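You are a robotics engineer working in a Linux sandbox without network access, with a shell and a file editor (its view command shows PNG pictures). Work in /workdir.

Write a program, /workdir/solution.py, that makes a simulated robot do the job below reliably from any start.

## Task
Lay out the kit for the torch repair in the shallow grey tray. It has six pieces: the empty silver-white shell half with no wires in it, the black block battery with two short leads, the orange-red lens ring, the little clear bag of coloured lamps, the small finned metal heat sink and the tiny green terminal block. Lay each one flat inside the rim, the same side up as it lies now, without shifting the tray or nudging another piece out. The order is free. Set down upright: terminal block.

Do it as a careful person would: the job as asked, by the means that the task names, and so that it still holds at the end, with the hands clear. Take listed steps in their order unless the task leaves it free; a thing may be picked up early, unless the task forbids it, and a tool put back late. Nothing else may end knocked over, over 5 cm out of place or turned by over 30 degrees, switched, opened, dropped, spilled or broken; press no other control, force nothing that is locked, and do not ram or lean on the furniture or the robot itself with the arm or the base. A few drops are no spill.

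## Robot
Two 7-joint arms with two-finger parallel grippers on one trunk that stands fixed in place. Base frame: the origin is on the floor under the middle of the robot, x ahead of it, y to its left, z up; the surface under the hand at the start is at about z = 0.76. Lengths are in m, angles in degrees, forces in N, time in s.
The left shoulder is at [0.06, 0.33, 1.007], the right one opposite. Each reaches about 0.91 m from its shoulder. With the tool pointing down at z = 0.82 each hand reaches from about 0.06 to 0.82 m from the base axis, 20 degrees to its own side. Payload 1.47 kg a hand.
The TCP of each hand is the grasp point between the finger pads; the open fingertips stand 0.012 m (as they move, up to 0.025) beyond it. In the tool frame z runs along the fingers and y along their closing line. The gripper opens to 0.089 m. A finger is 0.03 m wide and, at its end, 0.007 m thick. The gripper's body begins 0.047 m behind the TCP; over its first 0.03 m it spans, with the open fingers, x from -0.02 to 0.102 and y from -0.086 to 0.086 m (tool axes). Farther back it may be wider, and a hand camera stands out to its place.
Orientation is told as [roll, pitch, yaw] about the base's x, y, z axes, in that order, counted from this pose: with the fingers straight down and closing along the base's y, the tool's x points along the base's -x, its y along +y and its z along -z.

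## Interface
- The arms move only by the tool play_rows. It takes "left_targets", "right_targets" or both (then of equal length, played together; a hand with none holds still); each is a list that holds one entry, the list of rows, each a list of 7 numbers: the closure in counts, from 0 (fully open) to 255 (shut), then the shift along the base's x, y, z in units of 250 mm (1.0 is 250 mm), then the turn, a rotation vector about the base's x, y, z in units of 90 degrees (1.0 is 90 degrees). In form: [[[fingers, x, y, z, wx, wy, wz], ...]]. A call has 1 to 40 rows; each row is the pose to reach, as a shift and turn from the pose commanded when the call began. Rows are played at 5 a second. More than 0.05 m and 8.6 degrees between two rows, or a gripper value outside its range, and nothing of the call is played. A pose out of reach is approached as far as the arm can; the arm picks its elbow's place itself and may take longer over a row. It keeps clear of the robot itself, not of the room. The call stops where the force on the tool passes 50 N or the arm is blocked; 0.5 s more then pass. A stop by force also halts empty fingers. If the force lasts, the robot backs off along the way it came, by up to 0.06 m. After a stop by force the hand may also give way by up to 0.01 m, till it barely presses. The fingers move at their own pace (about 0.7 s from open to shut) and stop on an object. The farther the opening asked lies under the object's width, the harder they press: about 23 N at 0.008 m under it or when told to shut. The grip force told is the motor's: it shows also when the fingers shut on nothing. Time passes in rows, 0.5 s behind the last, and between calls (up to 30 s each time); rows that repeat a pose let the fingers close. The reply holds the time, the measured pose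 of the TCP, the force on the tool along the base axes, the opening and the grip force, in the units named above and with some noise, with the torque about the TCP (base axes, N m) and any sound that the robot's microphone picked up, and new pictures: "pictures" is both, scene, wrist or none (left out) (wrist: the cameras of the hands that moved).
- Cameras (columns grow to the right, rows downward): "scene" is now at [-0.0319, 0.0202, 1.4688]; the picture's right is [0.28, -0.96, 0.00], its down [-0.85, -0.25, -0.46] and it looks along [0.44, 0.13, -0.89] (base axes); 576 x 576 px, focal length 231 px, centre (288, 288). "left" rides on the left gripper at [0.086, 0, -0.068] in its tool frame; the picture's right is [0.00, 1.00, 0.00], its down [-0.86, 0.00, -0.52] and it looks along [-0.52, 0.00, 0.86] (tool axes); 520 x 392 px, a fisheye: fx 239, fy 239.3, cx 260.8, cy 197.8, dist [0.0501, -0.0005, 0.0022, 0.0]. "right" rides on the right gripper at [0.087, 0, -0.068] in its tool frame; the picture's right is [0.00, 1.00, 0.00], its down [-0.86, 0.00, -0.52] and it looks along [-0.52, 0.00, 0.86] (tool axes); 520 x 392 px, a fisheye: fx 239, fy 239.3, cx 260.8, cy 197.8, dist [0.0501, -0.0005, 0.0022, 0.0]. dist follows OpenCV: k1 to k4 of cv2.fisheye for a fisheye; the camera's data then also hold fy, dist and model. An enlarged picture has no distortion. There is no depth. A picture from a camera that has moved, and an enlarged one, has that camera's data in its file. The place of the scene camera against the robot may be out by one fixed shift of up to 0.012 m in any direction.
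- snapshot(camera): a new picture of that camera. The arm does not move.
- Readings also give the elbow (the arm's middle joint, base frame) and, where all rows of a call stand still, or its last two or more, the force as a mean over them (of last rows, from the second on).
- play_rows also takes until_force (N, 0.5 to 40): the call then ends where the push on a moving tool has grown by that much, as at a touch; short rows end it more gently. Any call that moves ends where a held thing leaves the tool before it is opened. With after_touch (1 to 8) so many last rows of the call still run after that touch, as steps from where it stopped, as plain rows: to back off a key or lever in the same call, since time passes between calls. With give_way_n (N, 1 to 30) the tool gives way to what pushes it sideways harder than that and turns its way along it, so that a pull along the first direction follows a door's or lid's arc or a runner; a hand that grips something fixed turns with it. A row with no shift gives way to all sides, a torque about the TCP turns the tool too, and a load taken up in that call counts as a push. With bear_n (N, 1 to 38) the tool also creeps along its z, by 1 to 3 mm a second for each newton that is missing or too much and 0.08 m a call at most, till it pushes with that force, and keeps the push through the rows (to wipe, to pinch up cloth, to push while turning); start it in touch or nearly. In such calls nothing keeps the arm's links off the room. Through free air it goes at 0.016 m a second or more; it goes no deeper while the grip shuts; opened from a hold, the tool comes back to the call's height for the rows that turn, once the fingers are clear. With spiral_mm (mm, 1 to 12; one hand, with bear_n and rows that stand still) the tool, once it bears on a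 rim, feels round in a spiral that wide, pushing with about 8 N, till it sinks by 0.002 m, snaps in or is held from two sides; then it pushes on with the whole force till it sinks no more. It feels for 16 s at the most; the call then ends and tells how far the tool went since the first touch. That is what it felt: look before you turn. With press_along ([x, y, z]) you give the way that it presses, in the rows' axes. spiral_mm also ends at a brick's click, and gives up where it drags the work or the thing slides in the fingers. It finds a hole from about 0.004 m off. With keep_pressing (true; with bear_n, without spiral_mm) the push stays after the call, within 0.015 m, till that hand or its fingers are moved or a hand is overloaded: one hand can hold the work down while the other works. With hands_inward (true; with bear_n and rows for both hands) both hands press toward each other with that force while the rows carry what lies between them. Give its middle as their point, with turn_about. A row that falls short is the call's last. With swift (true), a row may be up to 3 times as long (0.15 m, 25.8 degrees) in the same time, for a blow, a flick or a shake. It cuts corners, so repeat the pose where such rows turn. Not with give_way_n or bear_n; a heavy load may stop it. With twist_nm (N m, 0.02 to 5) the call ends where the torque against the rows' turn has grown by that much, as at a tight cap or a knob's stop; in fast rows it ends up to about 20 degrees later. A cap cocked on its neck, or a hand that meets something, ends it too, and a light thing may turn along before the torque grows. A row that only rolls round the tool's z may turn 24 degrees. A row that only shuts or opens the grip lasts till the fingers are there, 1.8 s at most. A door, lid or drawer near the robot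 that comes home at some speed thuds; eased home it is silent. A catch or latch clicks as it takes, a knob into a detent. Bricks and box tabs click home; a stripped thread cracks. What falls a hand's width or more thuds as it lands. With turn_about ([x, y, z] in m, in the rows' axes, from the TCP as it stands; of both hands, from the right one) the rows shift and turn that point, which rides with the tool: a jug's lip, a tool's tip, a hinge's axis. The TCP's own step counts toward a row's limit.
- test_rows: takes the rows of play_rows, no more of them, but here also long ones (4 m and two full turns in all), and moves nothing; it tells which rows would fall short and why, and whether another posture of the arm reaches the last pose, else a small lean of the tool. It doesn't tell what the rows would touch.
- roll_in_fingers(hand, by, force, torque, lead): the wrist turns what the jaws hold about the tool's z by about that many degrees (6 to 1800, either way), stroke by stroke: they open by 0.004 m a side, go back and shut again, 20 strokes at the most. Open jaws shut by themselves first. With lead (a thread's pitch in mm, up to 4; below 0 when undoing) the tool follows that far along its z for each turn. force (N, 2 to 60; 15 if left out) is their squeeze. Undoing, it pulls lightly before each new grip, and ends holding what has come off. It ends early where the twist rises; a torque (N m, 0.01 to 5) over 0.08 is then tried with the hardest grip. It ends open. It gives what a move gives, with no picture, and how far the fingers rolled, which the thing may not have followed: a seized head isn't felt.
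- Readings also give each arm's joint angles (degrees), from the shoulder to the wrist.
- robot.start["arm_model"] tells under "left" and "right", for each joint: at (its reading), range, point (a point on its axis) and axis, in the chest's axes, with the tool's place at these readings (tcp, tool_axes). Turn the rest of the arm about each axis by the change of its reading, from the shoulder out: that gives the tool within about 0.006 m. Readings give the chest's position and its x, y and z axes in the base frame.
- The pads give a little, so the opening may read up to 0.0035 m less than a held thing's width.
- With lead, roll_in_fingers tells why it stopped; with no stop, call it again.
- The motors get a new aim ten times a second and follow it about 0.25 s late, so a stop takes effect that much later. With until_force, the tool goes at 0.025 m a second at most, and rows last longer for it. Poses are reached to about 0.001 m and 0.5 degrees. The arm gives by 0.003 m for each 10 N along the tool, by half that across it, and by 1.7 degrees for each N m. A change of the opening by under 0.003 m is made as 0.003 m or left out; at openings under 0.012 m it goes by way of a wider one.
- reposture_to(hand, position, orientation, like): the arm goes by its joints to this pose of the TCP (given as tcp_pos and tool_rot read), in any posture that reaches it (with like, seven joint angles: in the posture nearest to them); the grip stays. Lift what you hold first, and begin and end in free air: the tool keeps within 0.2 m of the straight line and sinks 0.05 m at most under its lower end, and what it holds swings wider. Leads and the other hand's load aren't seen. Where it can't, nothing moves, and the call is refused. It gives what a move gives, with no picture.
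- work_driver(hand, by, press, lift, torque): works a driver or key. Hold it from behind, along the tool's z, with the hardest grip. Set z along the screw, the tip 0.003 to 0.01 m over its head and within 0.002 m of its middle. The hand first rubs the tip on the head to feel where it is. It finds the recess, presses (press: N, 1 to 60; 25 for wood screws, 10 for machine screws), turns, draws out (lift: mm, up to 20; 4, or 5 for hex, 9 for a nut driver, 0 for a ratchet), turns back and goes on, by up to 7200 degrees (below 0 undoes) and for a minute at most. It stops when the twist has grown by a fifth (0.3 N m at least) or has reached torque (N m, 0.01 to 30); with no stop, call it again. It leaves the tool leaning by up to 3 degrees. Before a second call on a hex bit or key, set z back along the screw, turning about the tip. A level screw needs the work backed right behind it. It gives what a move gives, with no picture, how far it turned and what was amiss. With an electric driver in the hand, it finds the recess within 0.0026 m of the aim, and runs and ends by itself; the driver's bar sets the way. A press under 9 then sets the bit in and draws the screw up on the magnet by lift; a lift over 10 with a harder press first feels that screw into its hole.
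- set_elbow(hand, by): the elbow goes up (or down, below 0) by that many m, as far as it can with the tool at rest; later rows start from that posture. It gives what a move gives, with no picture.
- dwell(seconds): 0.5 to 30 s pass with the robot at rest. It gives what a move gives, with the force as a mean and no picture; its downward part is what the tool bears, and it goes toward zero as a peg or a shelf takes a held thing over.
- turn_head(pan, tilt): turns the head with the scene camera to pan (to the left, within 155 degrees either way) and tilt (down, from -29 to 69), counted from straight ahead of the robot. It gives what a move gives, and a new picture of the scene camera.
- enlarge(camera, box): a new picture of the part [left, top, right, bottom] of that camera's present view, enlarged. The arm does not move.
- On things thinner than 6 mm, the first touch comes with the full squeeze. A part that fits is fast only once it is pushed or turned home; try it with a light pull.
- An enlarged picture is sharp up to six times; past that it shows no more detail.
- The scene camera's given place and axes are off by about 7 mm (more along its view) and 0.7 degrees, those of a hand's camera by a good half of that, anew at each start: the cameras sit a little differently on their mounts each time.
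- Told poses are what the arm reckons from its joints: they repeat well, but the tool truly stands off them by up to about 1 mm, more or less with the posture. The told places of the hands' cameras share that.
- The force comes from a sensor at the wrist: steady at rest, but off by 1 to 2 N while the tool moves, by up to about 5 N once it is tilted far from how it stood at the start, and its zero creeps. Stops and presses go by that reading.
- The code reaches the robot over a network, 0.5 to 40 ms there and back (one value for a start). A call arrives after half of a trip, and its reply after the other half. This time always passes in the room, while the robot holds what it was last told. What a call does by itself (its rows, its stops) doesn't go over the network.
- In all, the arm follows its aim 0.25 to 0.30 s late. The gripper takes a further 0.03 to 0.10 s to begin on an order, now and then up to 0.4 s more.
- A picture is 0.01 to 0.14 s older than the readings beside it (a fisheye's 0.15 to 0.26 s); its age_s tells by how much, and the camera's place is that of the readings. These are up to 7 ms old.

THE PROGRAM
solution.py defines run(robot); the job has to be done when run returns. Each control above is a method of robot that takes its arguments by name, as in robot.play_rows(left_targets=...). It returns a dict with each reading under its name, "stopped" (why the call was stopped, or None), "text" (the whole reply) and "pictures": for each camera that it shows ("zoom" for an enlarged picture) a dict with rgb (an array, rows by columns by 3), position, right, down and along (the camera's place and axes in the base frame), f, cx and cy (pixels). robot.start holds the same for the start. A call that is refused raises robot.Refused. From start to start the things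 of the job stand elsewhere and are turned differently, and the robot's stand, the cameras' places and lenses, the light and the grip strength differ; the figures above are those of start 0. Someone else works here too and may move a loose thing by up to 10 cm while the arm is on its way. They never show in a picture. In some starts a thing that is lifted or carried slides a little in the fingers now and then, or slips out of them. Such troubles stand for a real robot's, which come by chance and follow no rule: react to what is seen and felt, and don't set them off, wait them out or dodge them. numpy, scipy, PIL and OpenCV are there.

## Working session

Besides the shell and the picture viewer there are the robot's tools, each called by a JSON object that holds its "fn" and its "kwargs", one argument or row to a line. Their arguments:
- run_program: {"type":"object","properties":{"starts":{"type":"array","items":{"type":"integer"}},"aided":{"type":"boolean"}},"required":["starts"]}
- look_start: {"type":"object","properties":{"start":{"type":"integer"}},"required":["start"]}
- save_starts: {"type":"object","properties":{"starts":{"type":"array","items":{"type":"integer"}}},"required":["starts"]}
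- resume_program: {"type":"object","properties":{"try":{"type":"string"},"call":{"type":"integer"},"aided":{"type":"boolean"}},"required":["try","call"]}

Start 0 reads:
time_s: 0.0
left_tcp_pos: [0.4259, 0.1814, 1.003]
left_tool_rot: [0.1, -0.1, -0.1]
left_contact_force: [0.0, 0.0, 0.0]
left_torque: [0.0, 0.0, 0.0]
left_width: 0.0888
left_grip_force: 0.0
left_joint angles: [38.7, -16.3, -14.9, 127.1, -4.5, 68.6, -154.1]
left_elbow: [0.042, 0.3611, 1.3021]
right_tcp_pos: [0.4381, -0.1488, 1.0488]
right_tool_rot: [0.0, 0.0, 0.0]
right_contact_force: [0.0, 0.0, 0.0]
right_torque: [0.0, 0.0, 0.0]
right_width: 0.0888
right_grip_force: 0.1
right_joint angles: [83.3, -19.2, -49.6, 115.3, -14.9, 77.9, -141.5]
right_elbow: [0.092, -0.3991, 1.295]
chest position: [0.0, -0.0, 1.007]
chest axes: [[1.0, -0.0002, 0.0], [0.0002, 1.0, 0.0], [0.0, 0.0, 1.0]]
head pan, tilt: [16.1, 62.6]
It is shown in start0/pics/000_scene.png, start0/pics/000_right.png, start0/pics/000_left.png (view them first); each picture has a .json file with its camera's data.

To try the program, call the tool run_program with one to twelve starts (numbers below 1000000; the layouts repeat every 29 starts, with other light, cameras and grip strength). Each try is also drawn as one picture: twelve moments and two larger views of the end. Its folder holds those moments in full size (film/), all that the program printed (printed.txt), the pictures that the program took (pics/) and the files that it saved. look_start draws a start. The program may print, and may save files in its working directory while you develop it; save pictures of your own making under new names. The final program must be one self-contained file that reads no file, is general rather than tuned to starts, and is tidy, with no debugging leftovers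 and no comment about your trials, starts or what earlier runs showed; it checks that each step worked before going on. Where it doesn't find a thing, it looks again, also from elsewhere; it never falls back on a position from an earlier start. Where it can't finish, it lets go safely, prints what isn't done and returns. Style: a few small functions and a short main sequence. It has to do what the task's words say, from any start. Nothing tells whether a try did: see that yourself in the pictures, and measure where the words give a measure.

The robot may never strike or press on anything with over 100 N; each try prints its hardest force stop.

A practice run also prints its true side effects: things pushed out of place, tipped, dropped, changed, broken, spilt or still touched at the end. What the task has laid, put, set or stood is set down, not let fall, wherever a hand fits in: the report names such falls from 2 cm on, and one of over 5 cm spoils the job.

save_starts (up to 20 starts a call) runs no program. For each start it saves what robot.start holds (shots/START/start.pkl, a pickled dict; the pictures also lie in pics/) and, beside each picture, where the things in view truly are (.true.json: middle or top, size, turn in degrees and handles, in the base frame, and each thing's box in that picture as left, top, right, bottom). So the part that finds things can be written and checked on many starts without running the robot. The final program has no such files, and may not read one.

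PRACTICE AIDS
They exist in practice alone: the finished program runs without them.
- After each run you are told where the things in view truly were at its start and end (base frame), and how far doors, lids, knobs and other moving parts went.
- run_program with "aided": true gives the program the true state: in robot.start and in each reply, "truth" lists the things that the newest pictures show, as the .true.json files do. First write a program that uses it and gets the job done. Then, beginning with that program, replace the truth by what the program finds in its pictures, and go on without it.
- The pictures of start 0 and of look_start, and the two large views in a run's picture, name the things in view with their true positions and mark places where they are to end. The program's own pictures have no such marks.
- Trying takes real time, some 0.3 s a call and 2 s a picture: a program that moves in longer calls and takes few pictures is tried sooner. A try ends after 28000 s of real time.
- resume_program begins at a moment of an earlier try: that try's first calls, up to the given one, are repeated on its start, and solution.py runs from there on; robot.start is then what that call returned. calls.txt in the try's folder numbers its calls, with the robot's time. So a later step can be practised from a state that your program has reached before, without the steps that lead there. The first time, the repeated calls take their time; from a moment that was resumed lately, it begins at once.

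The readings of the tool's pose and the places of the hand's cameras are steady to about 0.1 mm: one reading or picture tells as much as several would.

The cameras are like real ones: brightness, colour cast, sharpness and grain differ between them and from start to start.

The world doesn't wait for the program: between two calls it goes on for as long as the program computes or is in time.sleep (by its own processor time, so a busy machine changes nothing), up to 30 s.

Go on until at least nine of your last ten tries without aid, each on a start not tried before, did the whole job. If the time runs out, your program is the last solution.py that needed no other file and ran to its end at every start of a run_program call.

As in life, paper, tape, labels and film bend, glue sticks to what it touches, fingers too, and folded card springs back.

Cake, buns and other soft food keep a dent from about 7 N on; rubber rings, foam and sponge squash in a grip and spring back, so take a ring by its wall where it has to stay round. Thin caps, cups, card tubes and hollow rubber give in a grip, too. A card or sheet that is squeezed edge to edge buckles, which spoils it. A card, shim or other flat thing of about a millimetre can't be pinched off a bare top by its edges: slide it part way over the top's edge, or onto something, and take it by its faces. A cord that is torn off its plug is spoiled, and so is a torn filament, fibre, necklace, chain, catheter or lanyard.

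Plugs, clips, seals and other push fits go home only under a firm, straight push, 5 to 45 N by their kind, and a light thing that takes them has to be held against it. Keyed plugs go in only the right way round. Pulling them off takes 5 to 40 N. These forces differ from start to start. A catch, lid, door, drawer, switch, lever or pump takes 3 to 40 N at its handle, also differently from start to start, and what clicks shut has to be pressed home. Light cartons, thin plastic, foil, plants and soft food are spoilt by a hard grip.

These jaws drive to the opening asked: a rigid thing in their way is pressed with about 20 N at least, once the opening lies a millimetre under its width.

```bash
cd /workdir; ls -laR . | head -50; cat start0/pics/*.json; nproc; free -g; python3 -c "import cv2, numpy, scipy; print(cv2.__version__, numpy.__version__, scipy.__version__)"; pip list 2>/dev/null
```

```text
.:
total 16
drwxr-xr-x  4 agent agent 4096 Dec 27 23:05 .
drwxr-xr-x 22 root  root  4096 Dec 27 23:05 ..
drwxr-xr-x  2 agent agent 4096 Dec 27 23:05 pics
drwxr-xr-x  3 agent agent 4096 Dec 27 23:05 start0

./pics:
total 8
drwxr-xr-x 2 agent agent 4096 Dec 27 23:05 .
drwxr-xr-x 4 agent agent 4096 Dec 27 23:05 ..

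./start0:
total 12
drwxr-xr-x 3 agent agent 4096 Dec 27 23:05 .
drwxr-xr-x 4 agent agent 4096 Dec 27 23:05 ..
drwxr-xr-x 2 agent agent 4096 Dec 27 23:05 pics

./start0/pics:
total 1036
drwxr-xr-x 2 agent agent   4096 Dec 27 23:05 .
drwxr-xr-x 3 agent agent   4096 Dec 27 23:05 ..
-rw-r--r-- 1 agent agent    268 Jan  1  1970 000_left.json
-rw-r--r-- 1 agent agent 299588 Jan  1  1970 000_left.png
-rw-r--r-- 1 agent agent    266 Jan  1  1970 000_right.json
-rw-r--r-- 1 agent agent 284189 Jan  1  1970 000_right.png
-rw-r--r-- 1 agent agent    199 Jan  1  1970 000_scene.json
-rw-r--r-- 1 agent agent 450220 Jan  1  1970 000_scene.png
{"position": [0.3387, 0.1811, 1.0701], "right": [0.0018, 1.0, 0.0028], "down": [0.8555, -0.0029, 0.5179], "along": [0.5179, 0.0014, -0.8555], "f": 239.0, "cx": 260.8, "cy": 197.8, "fy": 239.3, "dist": [0.0501, -0.0005, 0.0022, 0.0], "model": "fisheye", "age_s": 0.165}{"position": [0.3517, -0.1493, 1.1173], "right": [0.0, 1.0, 0.0002], "down": [0.8563, -0.0002, 0.5164], "along": [0.5164, 0.0001, -0.8563], "f": 239.0, "cx": 260.8, "cy": 197.8, "fy": 239.3, "dist": [0.0501, -0.0005, 0.0022, 0.0], "model": "fisheye", "age_s": 0.194}{"position": [-0.0319, 0.0202, 1.4688], "right": [0.2769, -0.9609, 0.0], "down": [-0.8528, -0.2457, -0.4609], "along": [0.4429, 0.1276, -0.8874], "f": 231.1, "cx": 288.0, "cy": 288.0, "age_s": 0.037}2
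               total        used        free      shared  buff/cache   available
Mem:               3           0           3           0           0           3
Swap:              0           0           0
4.12.0 2.3.5 1.16.1
```

View /workdir/start0/pics/000_scene.png

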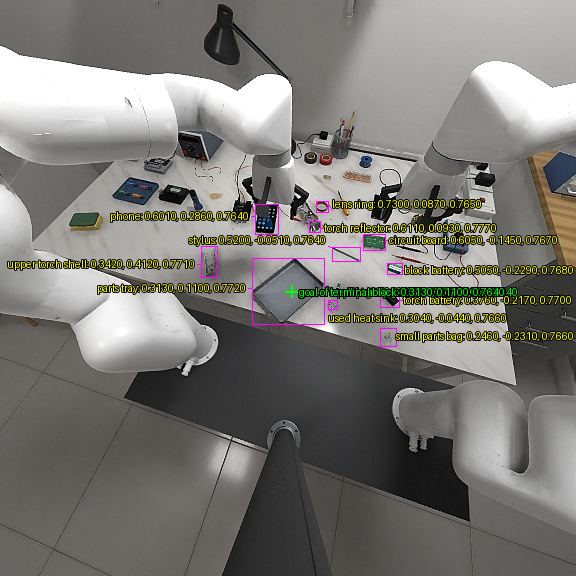

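View /workdir/start0/pics/000_right.png

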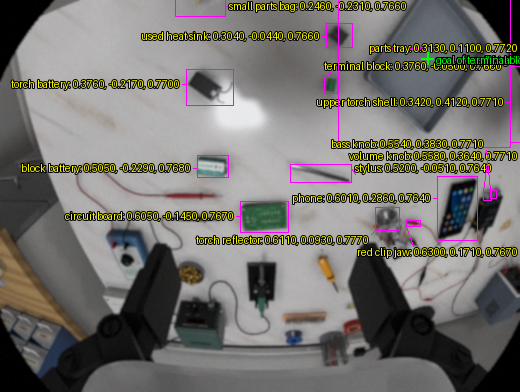

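View /workdir/start0/pics/000_left.png

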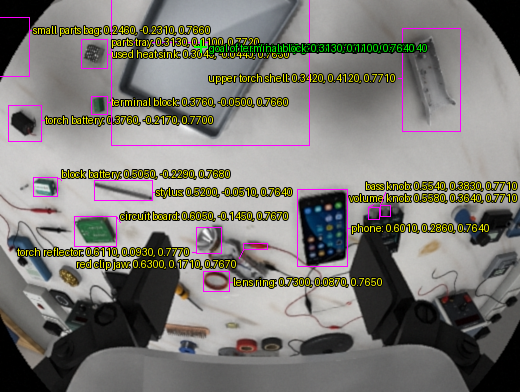

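{"fn": "save_starts", "kwargs": {
  "starts": [0,1,2,3,4,5,6,7,8,9,10,11,12,13,14,15,16,17,18,19]
}}

```text
shots/0: start.pkl, pics/000_scene.true.json, pics/000_right.true.json, pics/000_left.true.json
shots/1: start.pkl, pics/000_scene.true.json, pics/000_right.true.json, pics/000_left.true.json
shots/2: start.pkl, pics/000_scene.true.json, pics/000_right.true.json, pics/000_left.true.json
shots/3: start.pkl, pics/000_scene.true.json, pics/000_right.true.json, pics/000_left.true.json
shots/4: start.pkl, pics/000_scene.true.json, pics/000_right.true.json, pics/000_left.true.json
shots/5: start.pkl, pics/000_scene.true.json, pics/000_right.true.json, pics/000_left.true.json
shots/6: start.pkl, pics/000_scene.true.json, pics/000_right.true.json, pics/000_left.true.json
shots/7: start.pkl, pics/000_scene.true.json, pics/000_right.true.json, pics/000_left.true.json
shots/8: start.pkl, pics/000_scene.true.json, pics/000_right.true.json, pics/000_left.true.json
shots/9: start.pkl, pics/000_scene.true.json, pics/000_right.true.json, pics/000_left.true.json
shots/10: start.pkl, pics/000_scene.true.json, pics/000_right.true.json, pics/000_left.true.json
shots/11: start.pkl, pics/000_scene.true.json, pics/000_right.true.json, pics/000_left.true.json
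shots/12: start.pkl, pics/000_scene.true.json, pics/000_right.true.json, pics/000_left.true.json
shots/13: start.pkl, pics/000_scene.true.json, pics/000_right.true.json, pics/000_left.true.json
shots/14: start.pkl, pics/000_scene.true.json, pics/000_right.true.json, pics/000_left.true.json
shots/15: start.pkl, pics/000_scene.true.json, pics/000_right.true.json, pics/000_left.true.json
shots/16: start.pkl, pics/000_scene.true.json, pics/000_right.true.json, pics/000_left.true.json
shots/17: start.pkl, pics/000_scene.true.json, pics/000_right.true.json, pics/000_left.true.json
shots/18: start.pkl, pics/000_scene.true.json, pics/000_right.true.json, pics/000_left.true.json
shots/19: start.pkl, pics/000_scene.true.json, pics/000_right.true.json, pics/000_left.true.json
```

{"fn": "look_start", "kwargs": {
  "start": 1
}}

```text
time_s: 0.0
left_tcp_pos: [0.5438, 0.3651, 0.9705]
left_tool_rot: [0.0, -0.1, 0.1]
left_contact_force: [0.0, 0.0, 0.0]
left_torque: [0.0, 0.0, 0.0]
left_width: 0.0889
left_grip_force: 0.1
left_joint angles: [100.0, -45.4, -83.0, 109.8, -45.8, 81.0, -150.9]
left_elbow: [0.1471, 0.522, 1.217]
right_tcp_pos: [0.4396, -0.1436, 1.005]
right_tool_rot: [0.0, 0.0, -0.1]
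right_contact_force: [0.0, 0.0, 0.0]
right_torque: [0.0, 0.0, 0.0]
right_width: 0.0889
right_grip_force: 0.1
right_joint angles: [83.4, -17.2, -51.5, 121.2, -14.2, 70.3, -141.9]
right_elbow: [0.094, -0.3899, 1.2969]
chest position: [0.0002, 0.0, 1.0069]
chest axes: [[1.0, -0.0002, 0.0], [0.0002, 1.0, 0.0], [0.0, 0.0, 1.0]]
head pan, tilt: [9.8, 53.9]
pictures: runs/002_start1/pics/000_scene.png, runs/002_start1/pics/000_right.png, runs/002_start1/pics/000_left.png
```

{"fn": "save_starts", "kwargs": {
  "starts": [20,21,22,23,24,25,26,27,28,29,30,31,32,33,34,35,36,37,38,39]
}}

```text
shots/20: start.pkl, pics/000_scene.true.json, pics/000_right.true.json, pics/000_left.true.json
shots/21: start.pkl, pics/000_scene.true.json, pics/000_right.true.json, pics/000_left.true.json
shots/22: start.pkl, pics/000_scene.true.json, pics/000_right.true.json, pics/000_left.true.json
shots/23: start.pkl, pics/000_scene.true.json, pics/000_right.true.json, pics/000_left.true.json
shots/24: start.pkl, pics/000_scene.true.json, pics/000_right.true.json, pics/000_left.true.json
shots/25: start.pkl, pics/000_scene.true.json, pics/000_right.true.json, pics/000_left.true.json
shots/26: start.pkl, pics/000_scene.true.json, pics/000_right.true.json, pics/000_left.true.json
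shots/27: start.pkl, pics/000_scene.true.json, pics/000_right.true.json, pics/000_left.true.json
shots/28: start.pkl, pics/000_scene.true.json, pics/000_right.true.json, pics/000_left.true.json
shots/29: start.pkl, pics/000_scene.true.json, pics/000_right.true.json, pics/000_left.true.json
shots/30: start.pkl, pics/000_scene.true.json, pics/000_right.true.json, pics/000_left.true.json
shots/31: start.pkl, pics/000_scene.true.json, pics/000_right.true.json, pics/000_left.true.json
shots/32: start.pkl, pics/000_scene.true.json, pics/000_right.true.json, pics/000_left.true.json
shots/33: start.pkl, pics/000_scene.true.json, pics/000_right.true.json, pics/000_left.true.json
shots/34: start.pkl, pics/000_scene.true.json, pics/000_right.true.json, pics/000_left.true.json
shots/35: start.pkl, pics/000_scene.true.json, pics/000_right.true.json, pics/000_left.true.json
shots/36: start.pkl, pics/000_scene.true.json, pics/000_right.true.json, pics/000_left.true.json
shots/37: start.pkl, pics/000_scene.true.json, pics/000_right.true.json, pics/000_left.true.json
shots/38: start.pkl, pics/000_scene.true.json, pics/000_right.true.json, pics/000_left.true.json
shots/39: start.pkl, pics/000_scene.true.json, pics/000_right.true.json, pics/000_left.true.json
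```

```bash
cd /workdir; ls -la shots/0 shots/0/pics; cat shots/0/pics/000_scene.true.json; echo; python3 -c "
import pickle
d=pickle.load(open('shots/0/start.pkl','rb'))
for k,v in d.items():
    if k=='pictures':
        for c,p in v.items(): print(c,{a:(b.shape if a=='rgb' else b) for a,b in p.items()})
    else: print(k,repr(v))
"
```

```text
shots/0:
total 2184
drwxr-xr-x  3 agent agent    4096 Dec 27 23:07 .
drwxr-xr-x 42 agent agent    4096 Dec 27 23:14 ..
drwxr-xr-x  2 agent agent    4096 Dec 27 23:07 pics
-rw-r--r--  1 agent agent 2223261 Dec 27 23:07 start.pkl

shots/0/pics:
total 988
drwxr-xr-x 2 agent agent   4096 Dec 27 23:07 .
drwxr-xr-x 3 agent agent   4096 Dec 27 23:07 ..
-rw-r--r-- 1 agent agent    268 Jan  1  1970 000_left.json
-rw-r--r-- 1 agent agent 272144 Jan  1  1970 000_left.png
-rw-r--r-- 1 agent agent   2886 Jan  1  1970 000_left.true.json
-rw-r--r-- 1 agent agent    266 Jan  1  1970 000_right.json
-rw-r--r-- 1 agent agent 259593 Jan  1  1970 000_right.png
-rw-r--r-- 1 agent agent   2866 Jan  1  1970 000_right.true.json
-rw-r--r-- 1 agent agent    199 Jan  1  1970 000_scene.json
-rw-r--r-- 1 agent agent 442053 Jan  1  1970 000_scene.png
-rw-r--r-- 1 agent agent   2786 Jan  1  1970 000_scene.true.json
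{"time_s": 0.0, "things": [{"name": "lens ring", "centre": [0.73, 0.087, 0.765], "size": [0.051, 0.049, 0.011], "yaw": -90.0, "tilt": 0, "foot_top_z": [0.76, 0.771], "box": [316, 201, 328, 212]}, {"name": "parts tray", "top": [0.313, 0.11, 0.764], "size": [0.194, 0.144], "yaw": 149.0}, {"name": "upper torch shell", "centre": [0.342, 0.412, 0.771], "size": [0.115, 0.053, 0.023], "yaw": 29.0, "tilt": 0, "foot_top_z": [0.76, 0.783], "box": [201, 246, 217, 277]}, {"name": "torch battery", "centre": [0.376, -0.217, 0.77], "size": [0.058, 0.041, 0.02], "yaw": 51.0, "tilt": 0, "foot_top_z": [0.76, 0.78], "box": [380, 291, 399, 307]}, {"name": "small parts bag", "centre": [0.246, -0.231, 0.766], "size": [0.034, 0.052, 0.012], "yaw": -59.0, "tilt": 0, "foot_top_z": [0.76, 0.772], "box": [380, 328, 396, 346]}, {"name": "used heat sink", "centre": [0.304, -0.044, 0.766], "size": [0.022, 0.02, 0.013], "yaw": 59.0, "tilt": 0, "foot_top_z": [0.76, 0.773], "box": [328, 300, 337, 309]}, {"name": "terminal block", "centre": [0.376, -0.05, 0.766], "size": [0.02, 0.01, 0.013], "yaw": -5.0, "tilt": 0, "foot_top_z": [0.76, 0.773]}, {"name": "parts tray", "centre": [0.313, 0.11, 0.772], "size": [0.2, 0.15, 0.025], "yaw": 149.0, "tilt": 0, "foot_top_z": [0.76, 0.785], "box": [252, 258, 324, 324]}, {"name": "block battery", "centre": [0.505, -0.229, 0.768], "size": [0.048, 0.026, 0.017], "yaw": 82.0, "tilt": 0, "foot_top_z": [0.76, 0.777], "box": [387, 263, 402, 274]}, {"name": "torch reflector", "centre": [0.611, 0.093, 0.777], "size": [0.046, 0.045, 0.023], "yaw": -58.0, "tilt": 69, "foot_top_z": [0.752, 0.802], "box": [309, 221, 320, 232]}, {"name": "red clip jaw", "centre": [0.63, 0.171, 0.767], "handles": [[0.631, 0.177, 0.77]], "moves": "turns", "axis": [-0.96, 0.27, 0.0], "pivot": [0.627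, 0.161, 0.767], "now": -0.0, "shut_open": [0.0, 14.0]}, {"name": "stylus", "centre": [0.52, -0.051, 0.764], "size": [0.111, 0.008, 0.007], "yaw": 75.0, "tilt": 0, "foot_top_z": [0.76, 0.767], "box": [332, 247, 360, 261]}, {"name": "phone", "centre": [0.601, 0.286, 0.764], "size": [0.077, 0.153, 0.009], "yaw": -78.0, "tilt": 0, "foot_top_z": [0.76, 0.769], "box": [255, 204, 278, 234]}, {"name": "volume knob", "centre": [0.558, 0.364, 0.771], "handles": [[0.557, 0.364, 0.771]], "moves": "turns", "axis": [0.98, 0.22, 0.0], "pivot": [0.564, 0.366, 0.771], "now": 70.0, "shut_open": [0.0, 270.0]}, {"name": "circuit board", "centre": [0.605, -0.145, 0.767], "size": [0.08, 0.055, 0.014], "yaw": -84.0, "tilt": 0, "foot_top_z": [0.76, 0.774], "box": [363, 234, 385, 250]}, {"name": "bass knob", "centre": [0.554, 0.383, 0.771], "handles": [[0.553, 0.383, 0.771]], "moves": "turns", "axis": [0.98, 0.22, 0.0], "pivot": [0.56, 0.385, 0.771], "now": -0.0, "shut_open": [-135.0, 135.0]}]}
stopped None
text 'time_s: 0.0\nleft_tcp_pos: [0.4259, 0.1814, 1.003]\nleft_tool_rot: [0.1, -0.1, -0.1]\nleft_contact_force: [0.0, 0.0, 0.0]\nleft_torque: [0.0, 0.0, 0.0]\nleft_width: 0.0888\nleft_grip_force: 0.0\nleft_joint angles: [38.7, -16.3, -14.9, 127.1, -4.5, 68.6, -154.1]\nleft_elbow: [0.042, 0.3611, 1.3021]\nright_tcp_pos: [0.4381, -0.1488, 1.0488]\nright_tool_rot: [0.0, 0.0, 0.0]\nright_contact_force: [0.0, 0.0, 0.0]\nright_torque: [0.0, 0.0, 0.0]\nright_width: 0.0888\nright_grip_force: 0.1\nright_joint angles: [83.3, -19.2, -49.6, 115.3, -14.9, 77.9, -141.5]\nright_elbow: [0.092, -0.3991, 1.295]\nchest position: [0.0, -0.0, 1.007]\nchest axes: [[1.0, -0.0002, 0.0], [0.0002, 1.0, 0.0], [0.0, 0.0, 1.0]]\nhead pan, tilt: [16.1, 62.6]'
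time_s 0.0
left_tcp_pos [0.4259, 0.1814, 1.003]
left_tool_rot [0.1, -0.1, -0.1]
left_contact_force [0.0, 0.0, 0.0]
left_torque [0.0, 0.0, 0.0]
left_width 0.0888
left_grip_force 0.0
left_joint angles [38.7, -16.3, -14.9, 127.1, -4.5, 68.6, -154.1]
left_elbow [0.042, 0.3611, 1.3021]
right_tcp_pos [0.4381, -0.1488, 1.0488]
right_tool_rot [0.0, 0.0, 0.0]
right_contact_force [0.0, 0.0, 0.0]
right_torque [0.0, 0.0, 0.0]
right_width 0.0888
right_grip_force 0.1
right_joint angles [83.3, -19.2, -49.6, 115.3, -14.9, 77.9, -141.5]
right_elbow [0.092, -0.3991, 1.295]
chest position [0.0, -0.0, 1.007]
chest axes [[1.0, -0.0002, 0.0], [0.0002, 1.0, 0.0], [0.0, 0.0, 1.0]]
head pan, tilt [16.1, 62.6]
scene {'position': array([-0.0319,  0.0202,  1.4688]), 'right': array([ 0.2769, -0.9609,  0.    ]), 'down': array([-0.8528, -0.2457, -0.4609]), 'along': array([ 0.4429,  0.1276, -0.8874]), 'f': 231.1, 'cx': 288.0, 'cy': 288.0, 'age_s': 0.037, 'rgb': (576, 576, 3)}
right {'position': array([ 0.3517, -0.1493,  1.1173]), 'right': array([0.e+00, 1.e+00, 2.e-04]), 'down': array([ 8.563e-01, -2.000e-04,  5.164e-01]), 'along': array([ 5.164e-01,  1.000e-04, -8.563e-01]), 'f': 239.0, 'cx': 260.8, 'cy': 197.8, 'fy': 239.3, 'dist': array([ 0.0501, -0.0005,  0.0022,  0.    ]), 'model': 'fisheye', 'age_s': 0.194, 'rgb': (392, 520, 3)}
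left {'position': array([0.3387, 0.1811, 1.0701]), 'right': array([0.0018, 1.    , 0.0028]), 'down': array([ 0.8555, -0.0029,  0.5179]), 'along': array([ 0.5179,  0.0014, -0.8555]), 'f': 239.0, 'cx': 260.8, 'cy': 197.8, 'fy': 239.3, 'dist': array([ 0.0501, -0.0005,  0.0022,  0.    ]), 'model': 'fisheye', 'age_s': 0.165, 'rgb': (392, 520, 3)}
arm_model {'left': {'at': [38.67, -16.25, -14.86, 127.14, -4.54, 68.63, -154.06], 'range': [[-175.0, 175.0], [-116.0, 118.0], [-175.0, 175.0], [-3.0, 181.0], [-175.0, 175.0], [-95.0, 178.0], [-175.0, 175.0]], 'point': [[0.06, 0.33, 0.0], [0.06, 0.33, 0.0], [-0.004, 0.3812, 0.2813], [0.0424, 0.3613, 0.2955], [0.3571, 0.2146, 0.2428], [0.3571, 0.2146, 0.2428], [0.4255, 0.1814, 0.1458]], 'axis': [[0.0, 0.0, -1.0], [0.6248, 0.7808, 0.0], [0.2185, -0.1749, -0.96], [0.4116, 0.9085, -0.0718], [-0.8372, 0.4081, 0.364], [0.4388, 0.8986, 0.0019], [-0.0012, -0.0016, 1.0]], 'slides': [False, False, False, False, False, False, False], 'tcp': [0.4257, 0.1816, -0.004], 'tool_axes': [[-1.0, 0.0016, -0.0012], [0.0016, 1.0, 0.0016], [0.0012, 0.0016, -1.0]]}, 'right': {'at': [83.29, -19.25, -49.58, 115.33, -14.89, 77.86, -141.47], 'range': [[-175.0, 175.0], [-116.0, 118.0], [-175.0, 175.0], [-3.0, 181.0], [-175.0, 175.0], [-95.0, 178.0], [-175.0, 175.0]], 'point': [[0.06, -0.33, 0.0], [0.06, -0.33, 0.0], [0.0487, -0.4259, 0.2766], [0.0922, -0.3987, 0.2878], [0.3788, -0.1958, 0.2889], [0.3788, -0.1958, 0.2889], [0.4382, -0.1485, 0.1918]], 'axis': [[0.0, 0.0, 1.0], [-0.9931, 0.1169, 0.0], [-0.0385, -0.3274, 0.9441], [-0.5598, 0.7897, 0.251], [0.7646, 0.6091, -0.2107], [-0.6231, 0.7821, -0.0003], [-0.0002, -0.0006, -1.0]], 'slides': [False, False, False, False, False, False, False], 'tcp': [0.4382, -0.1486, 0.042], 'tool_axes': [[-1.0, -0.0003, 0.0002], [-0.0003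, 1.0, -0.0005], [-0.0002, -0.0006, -1.0]]}}
```

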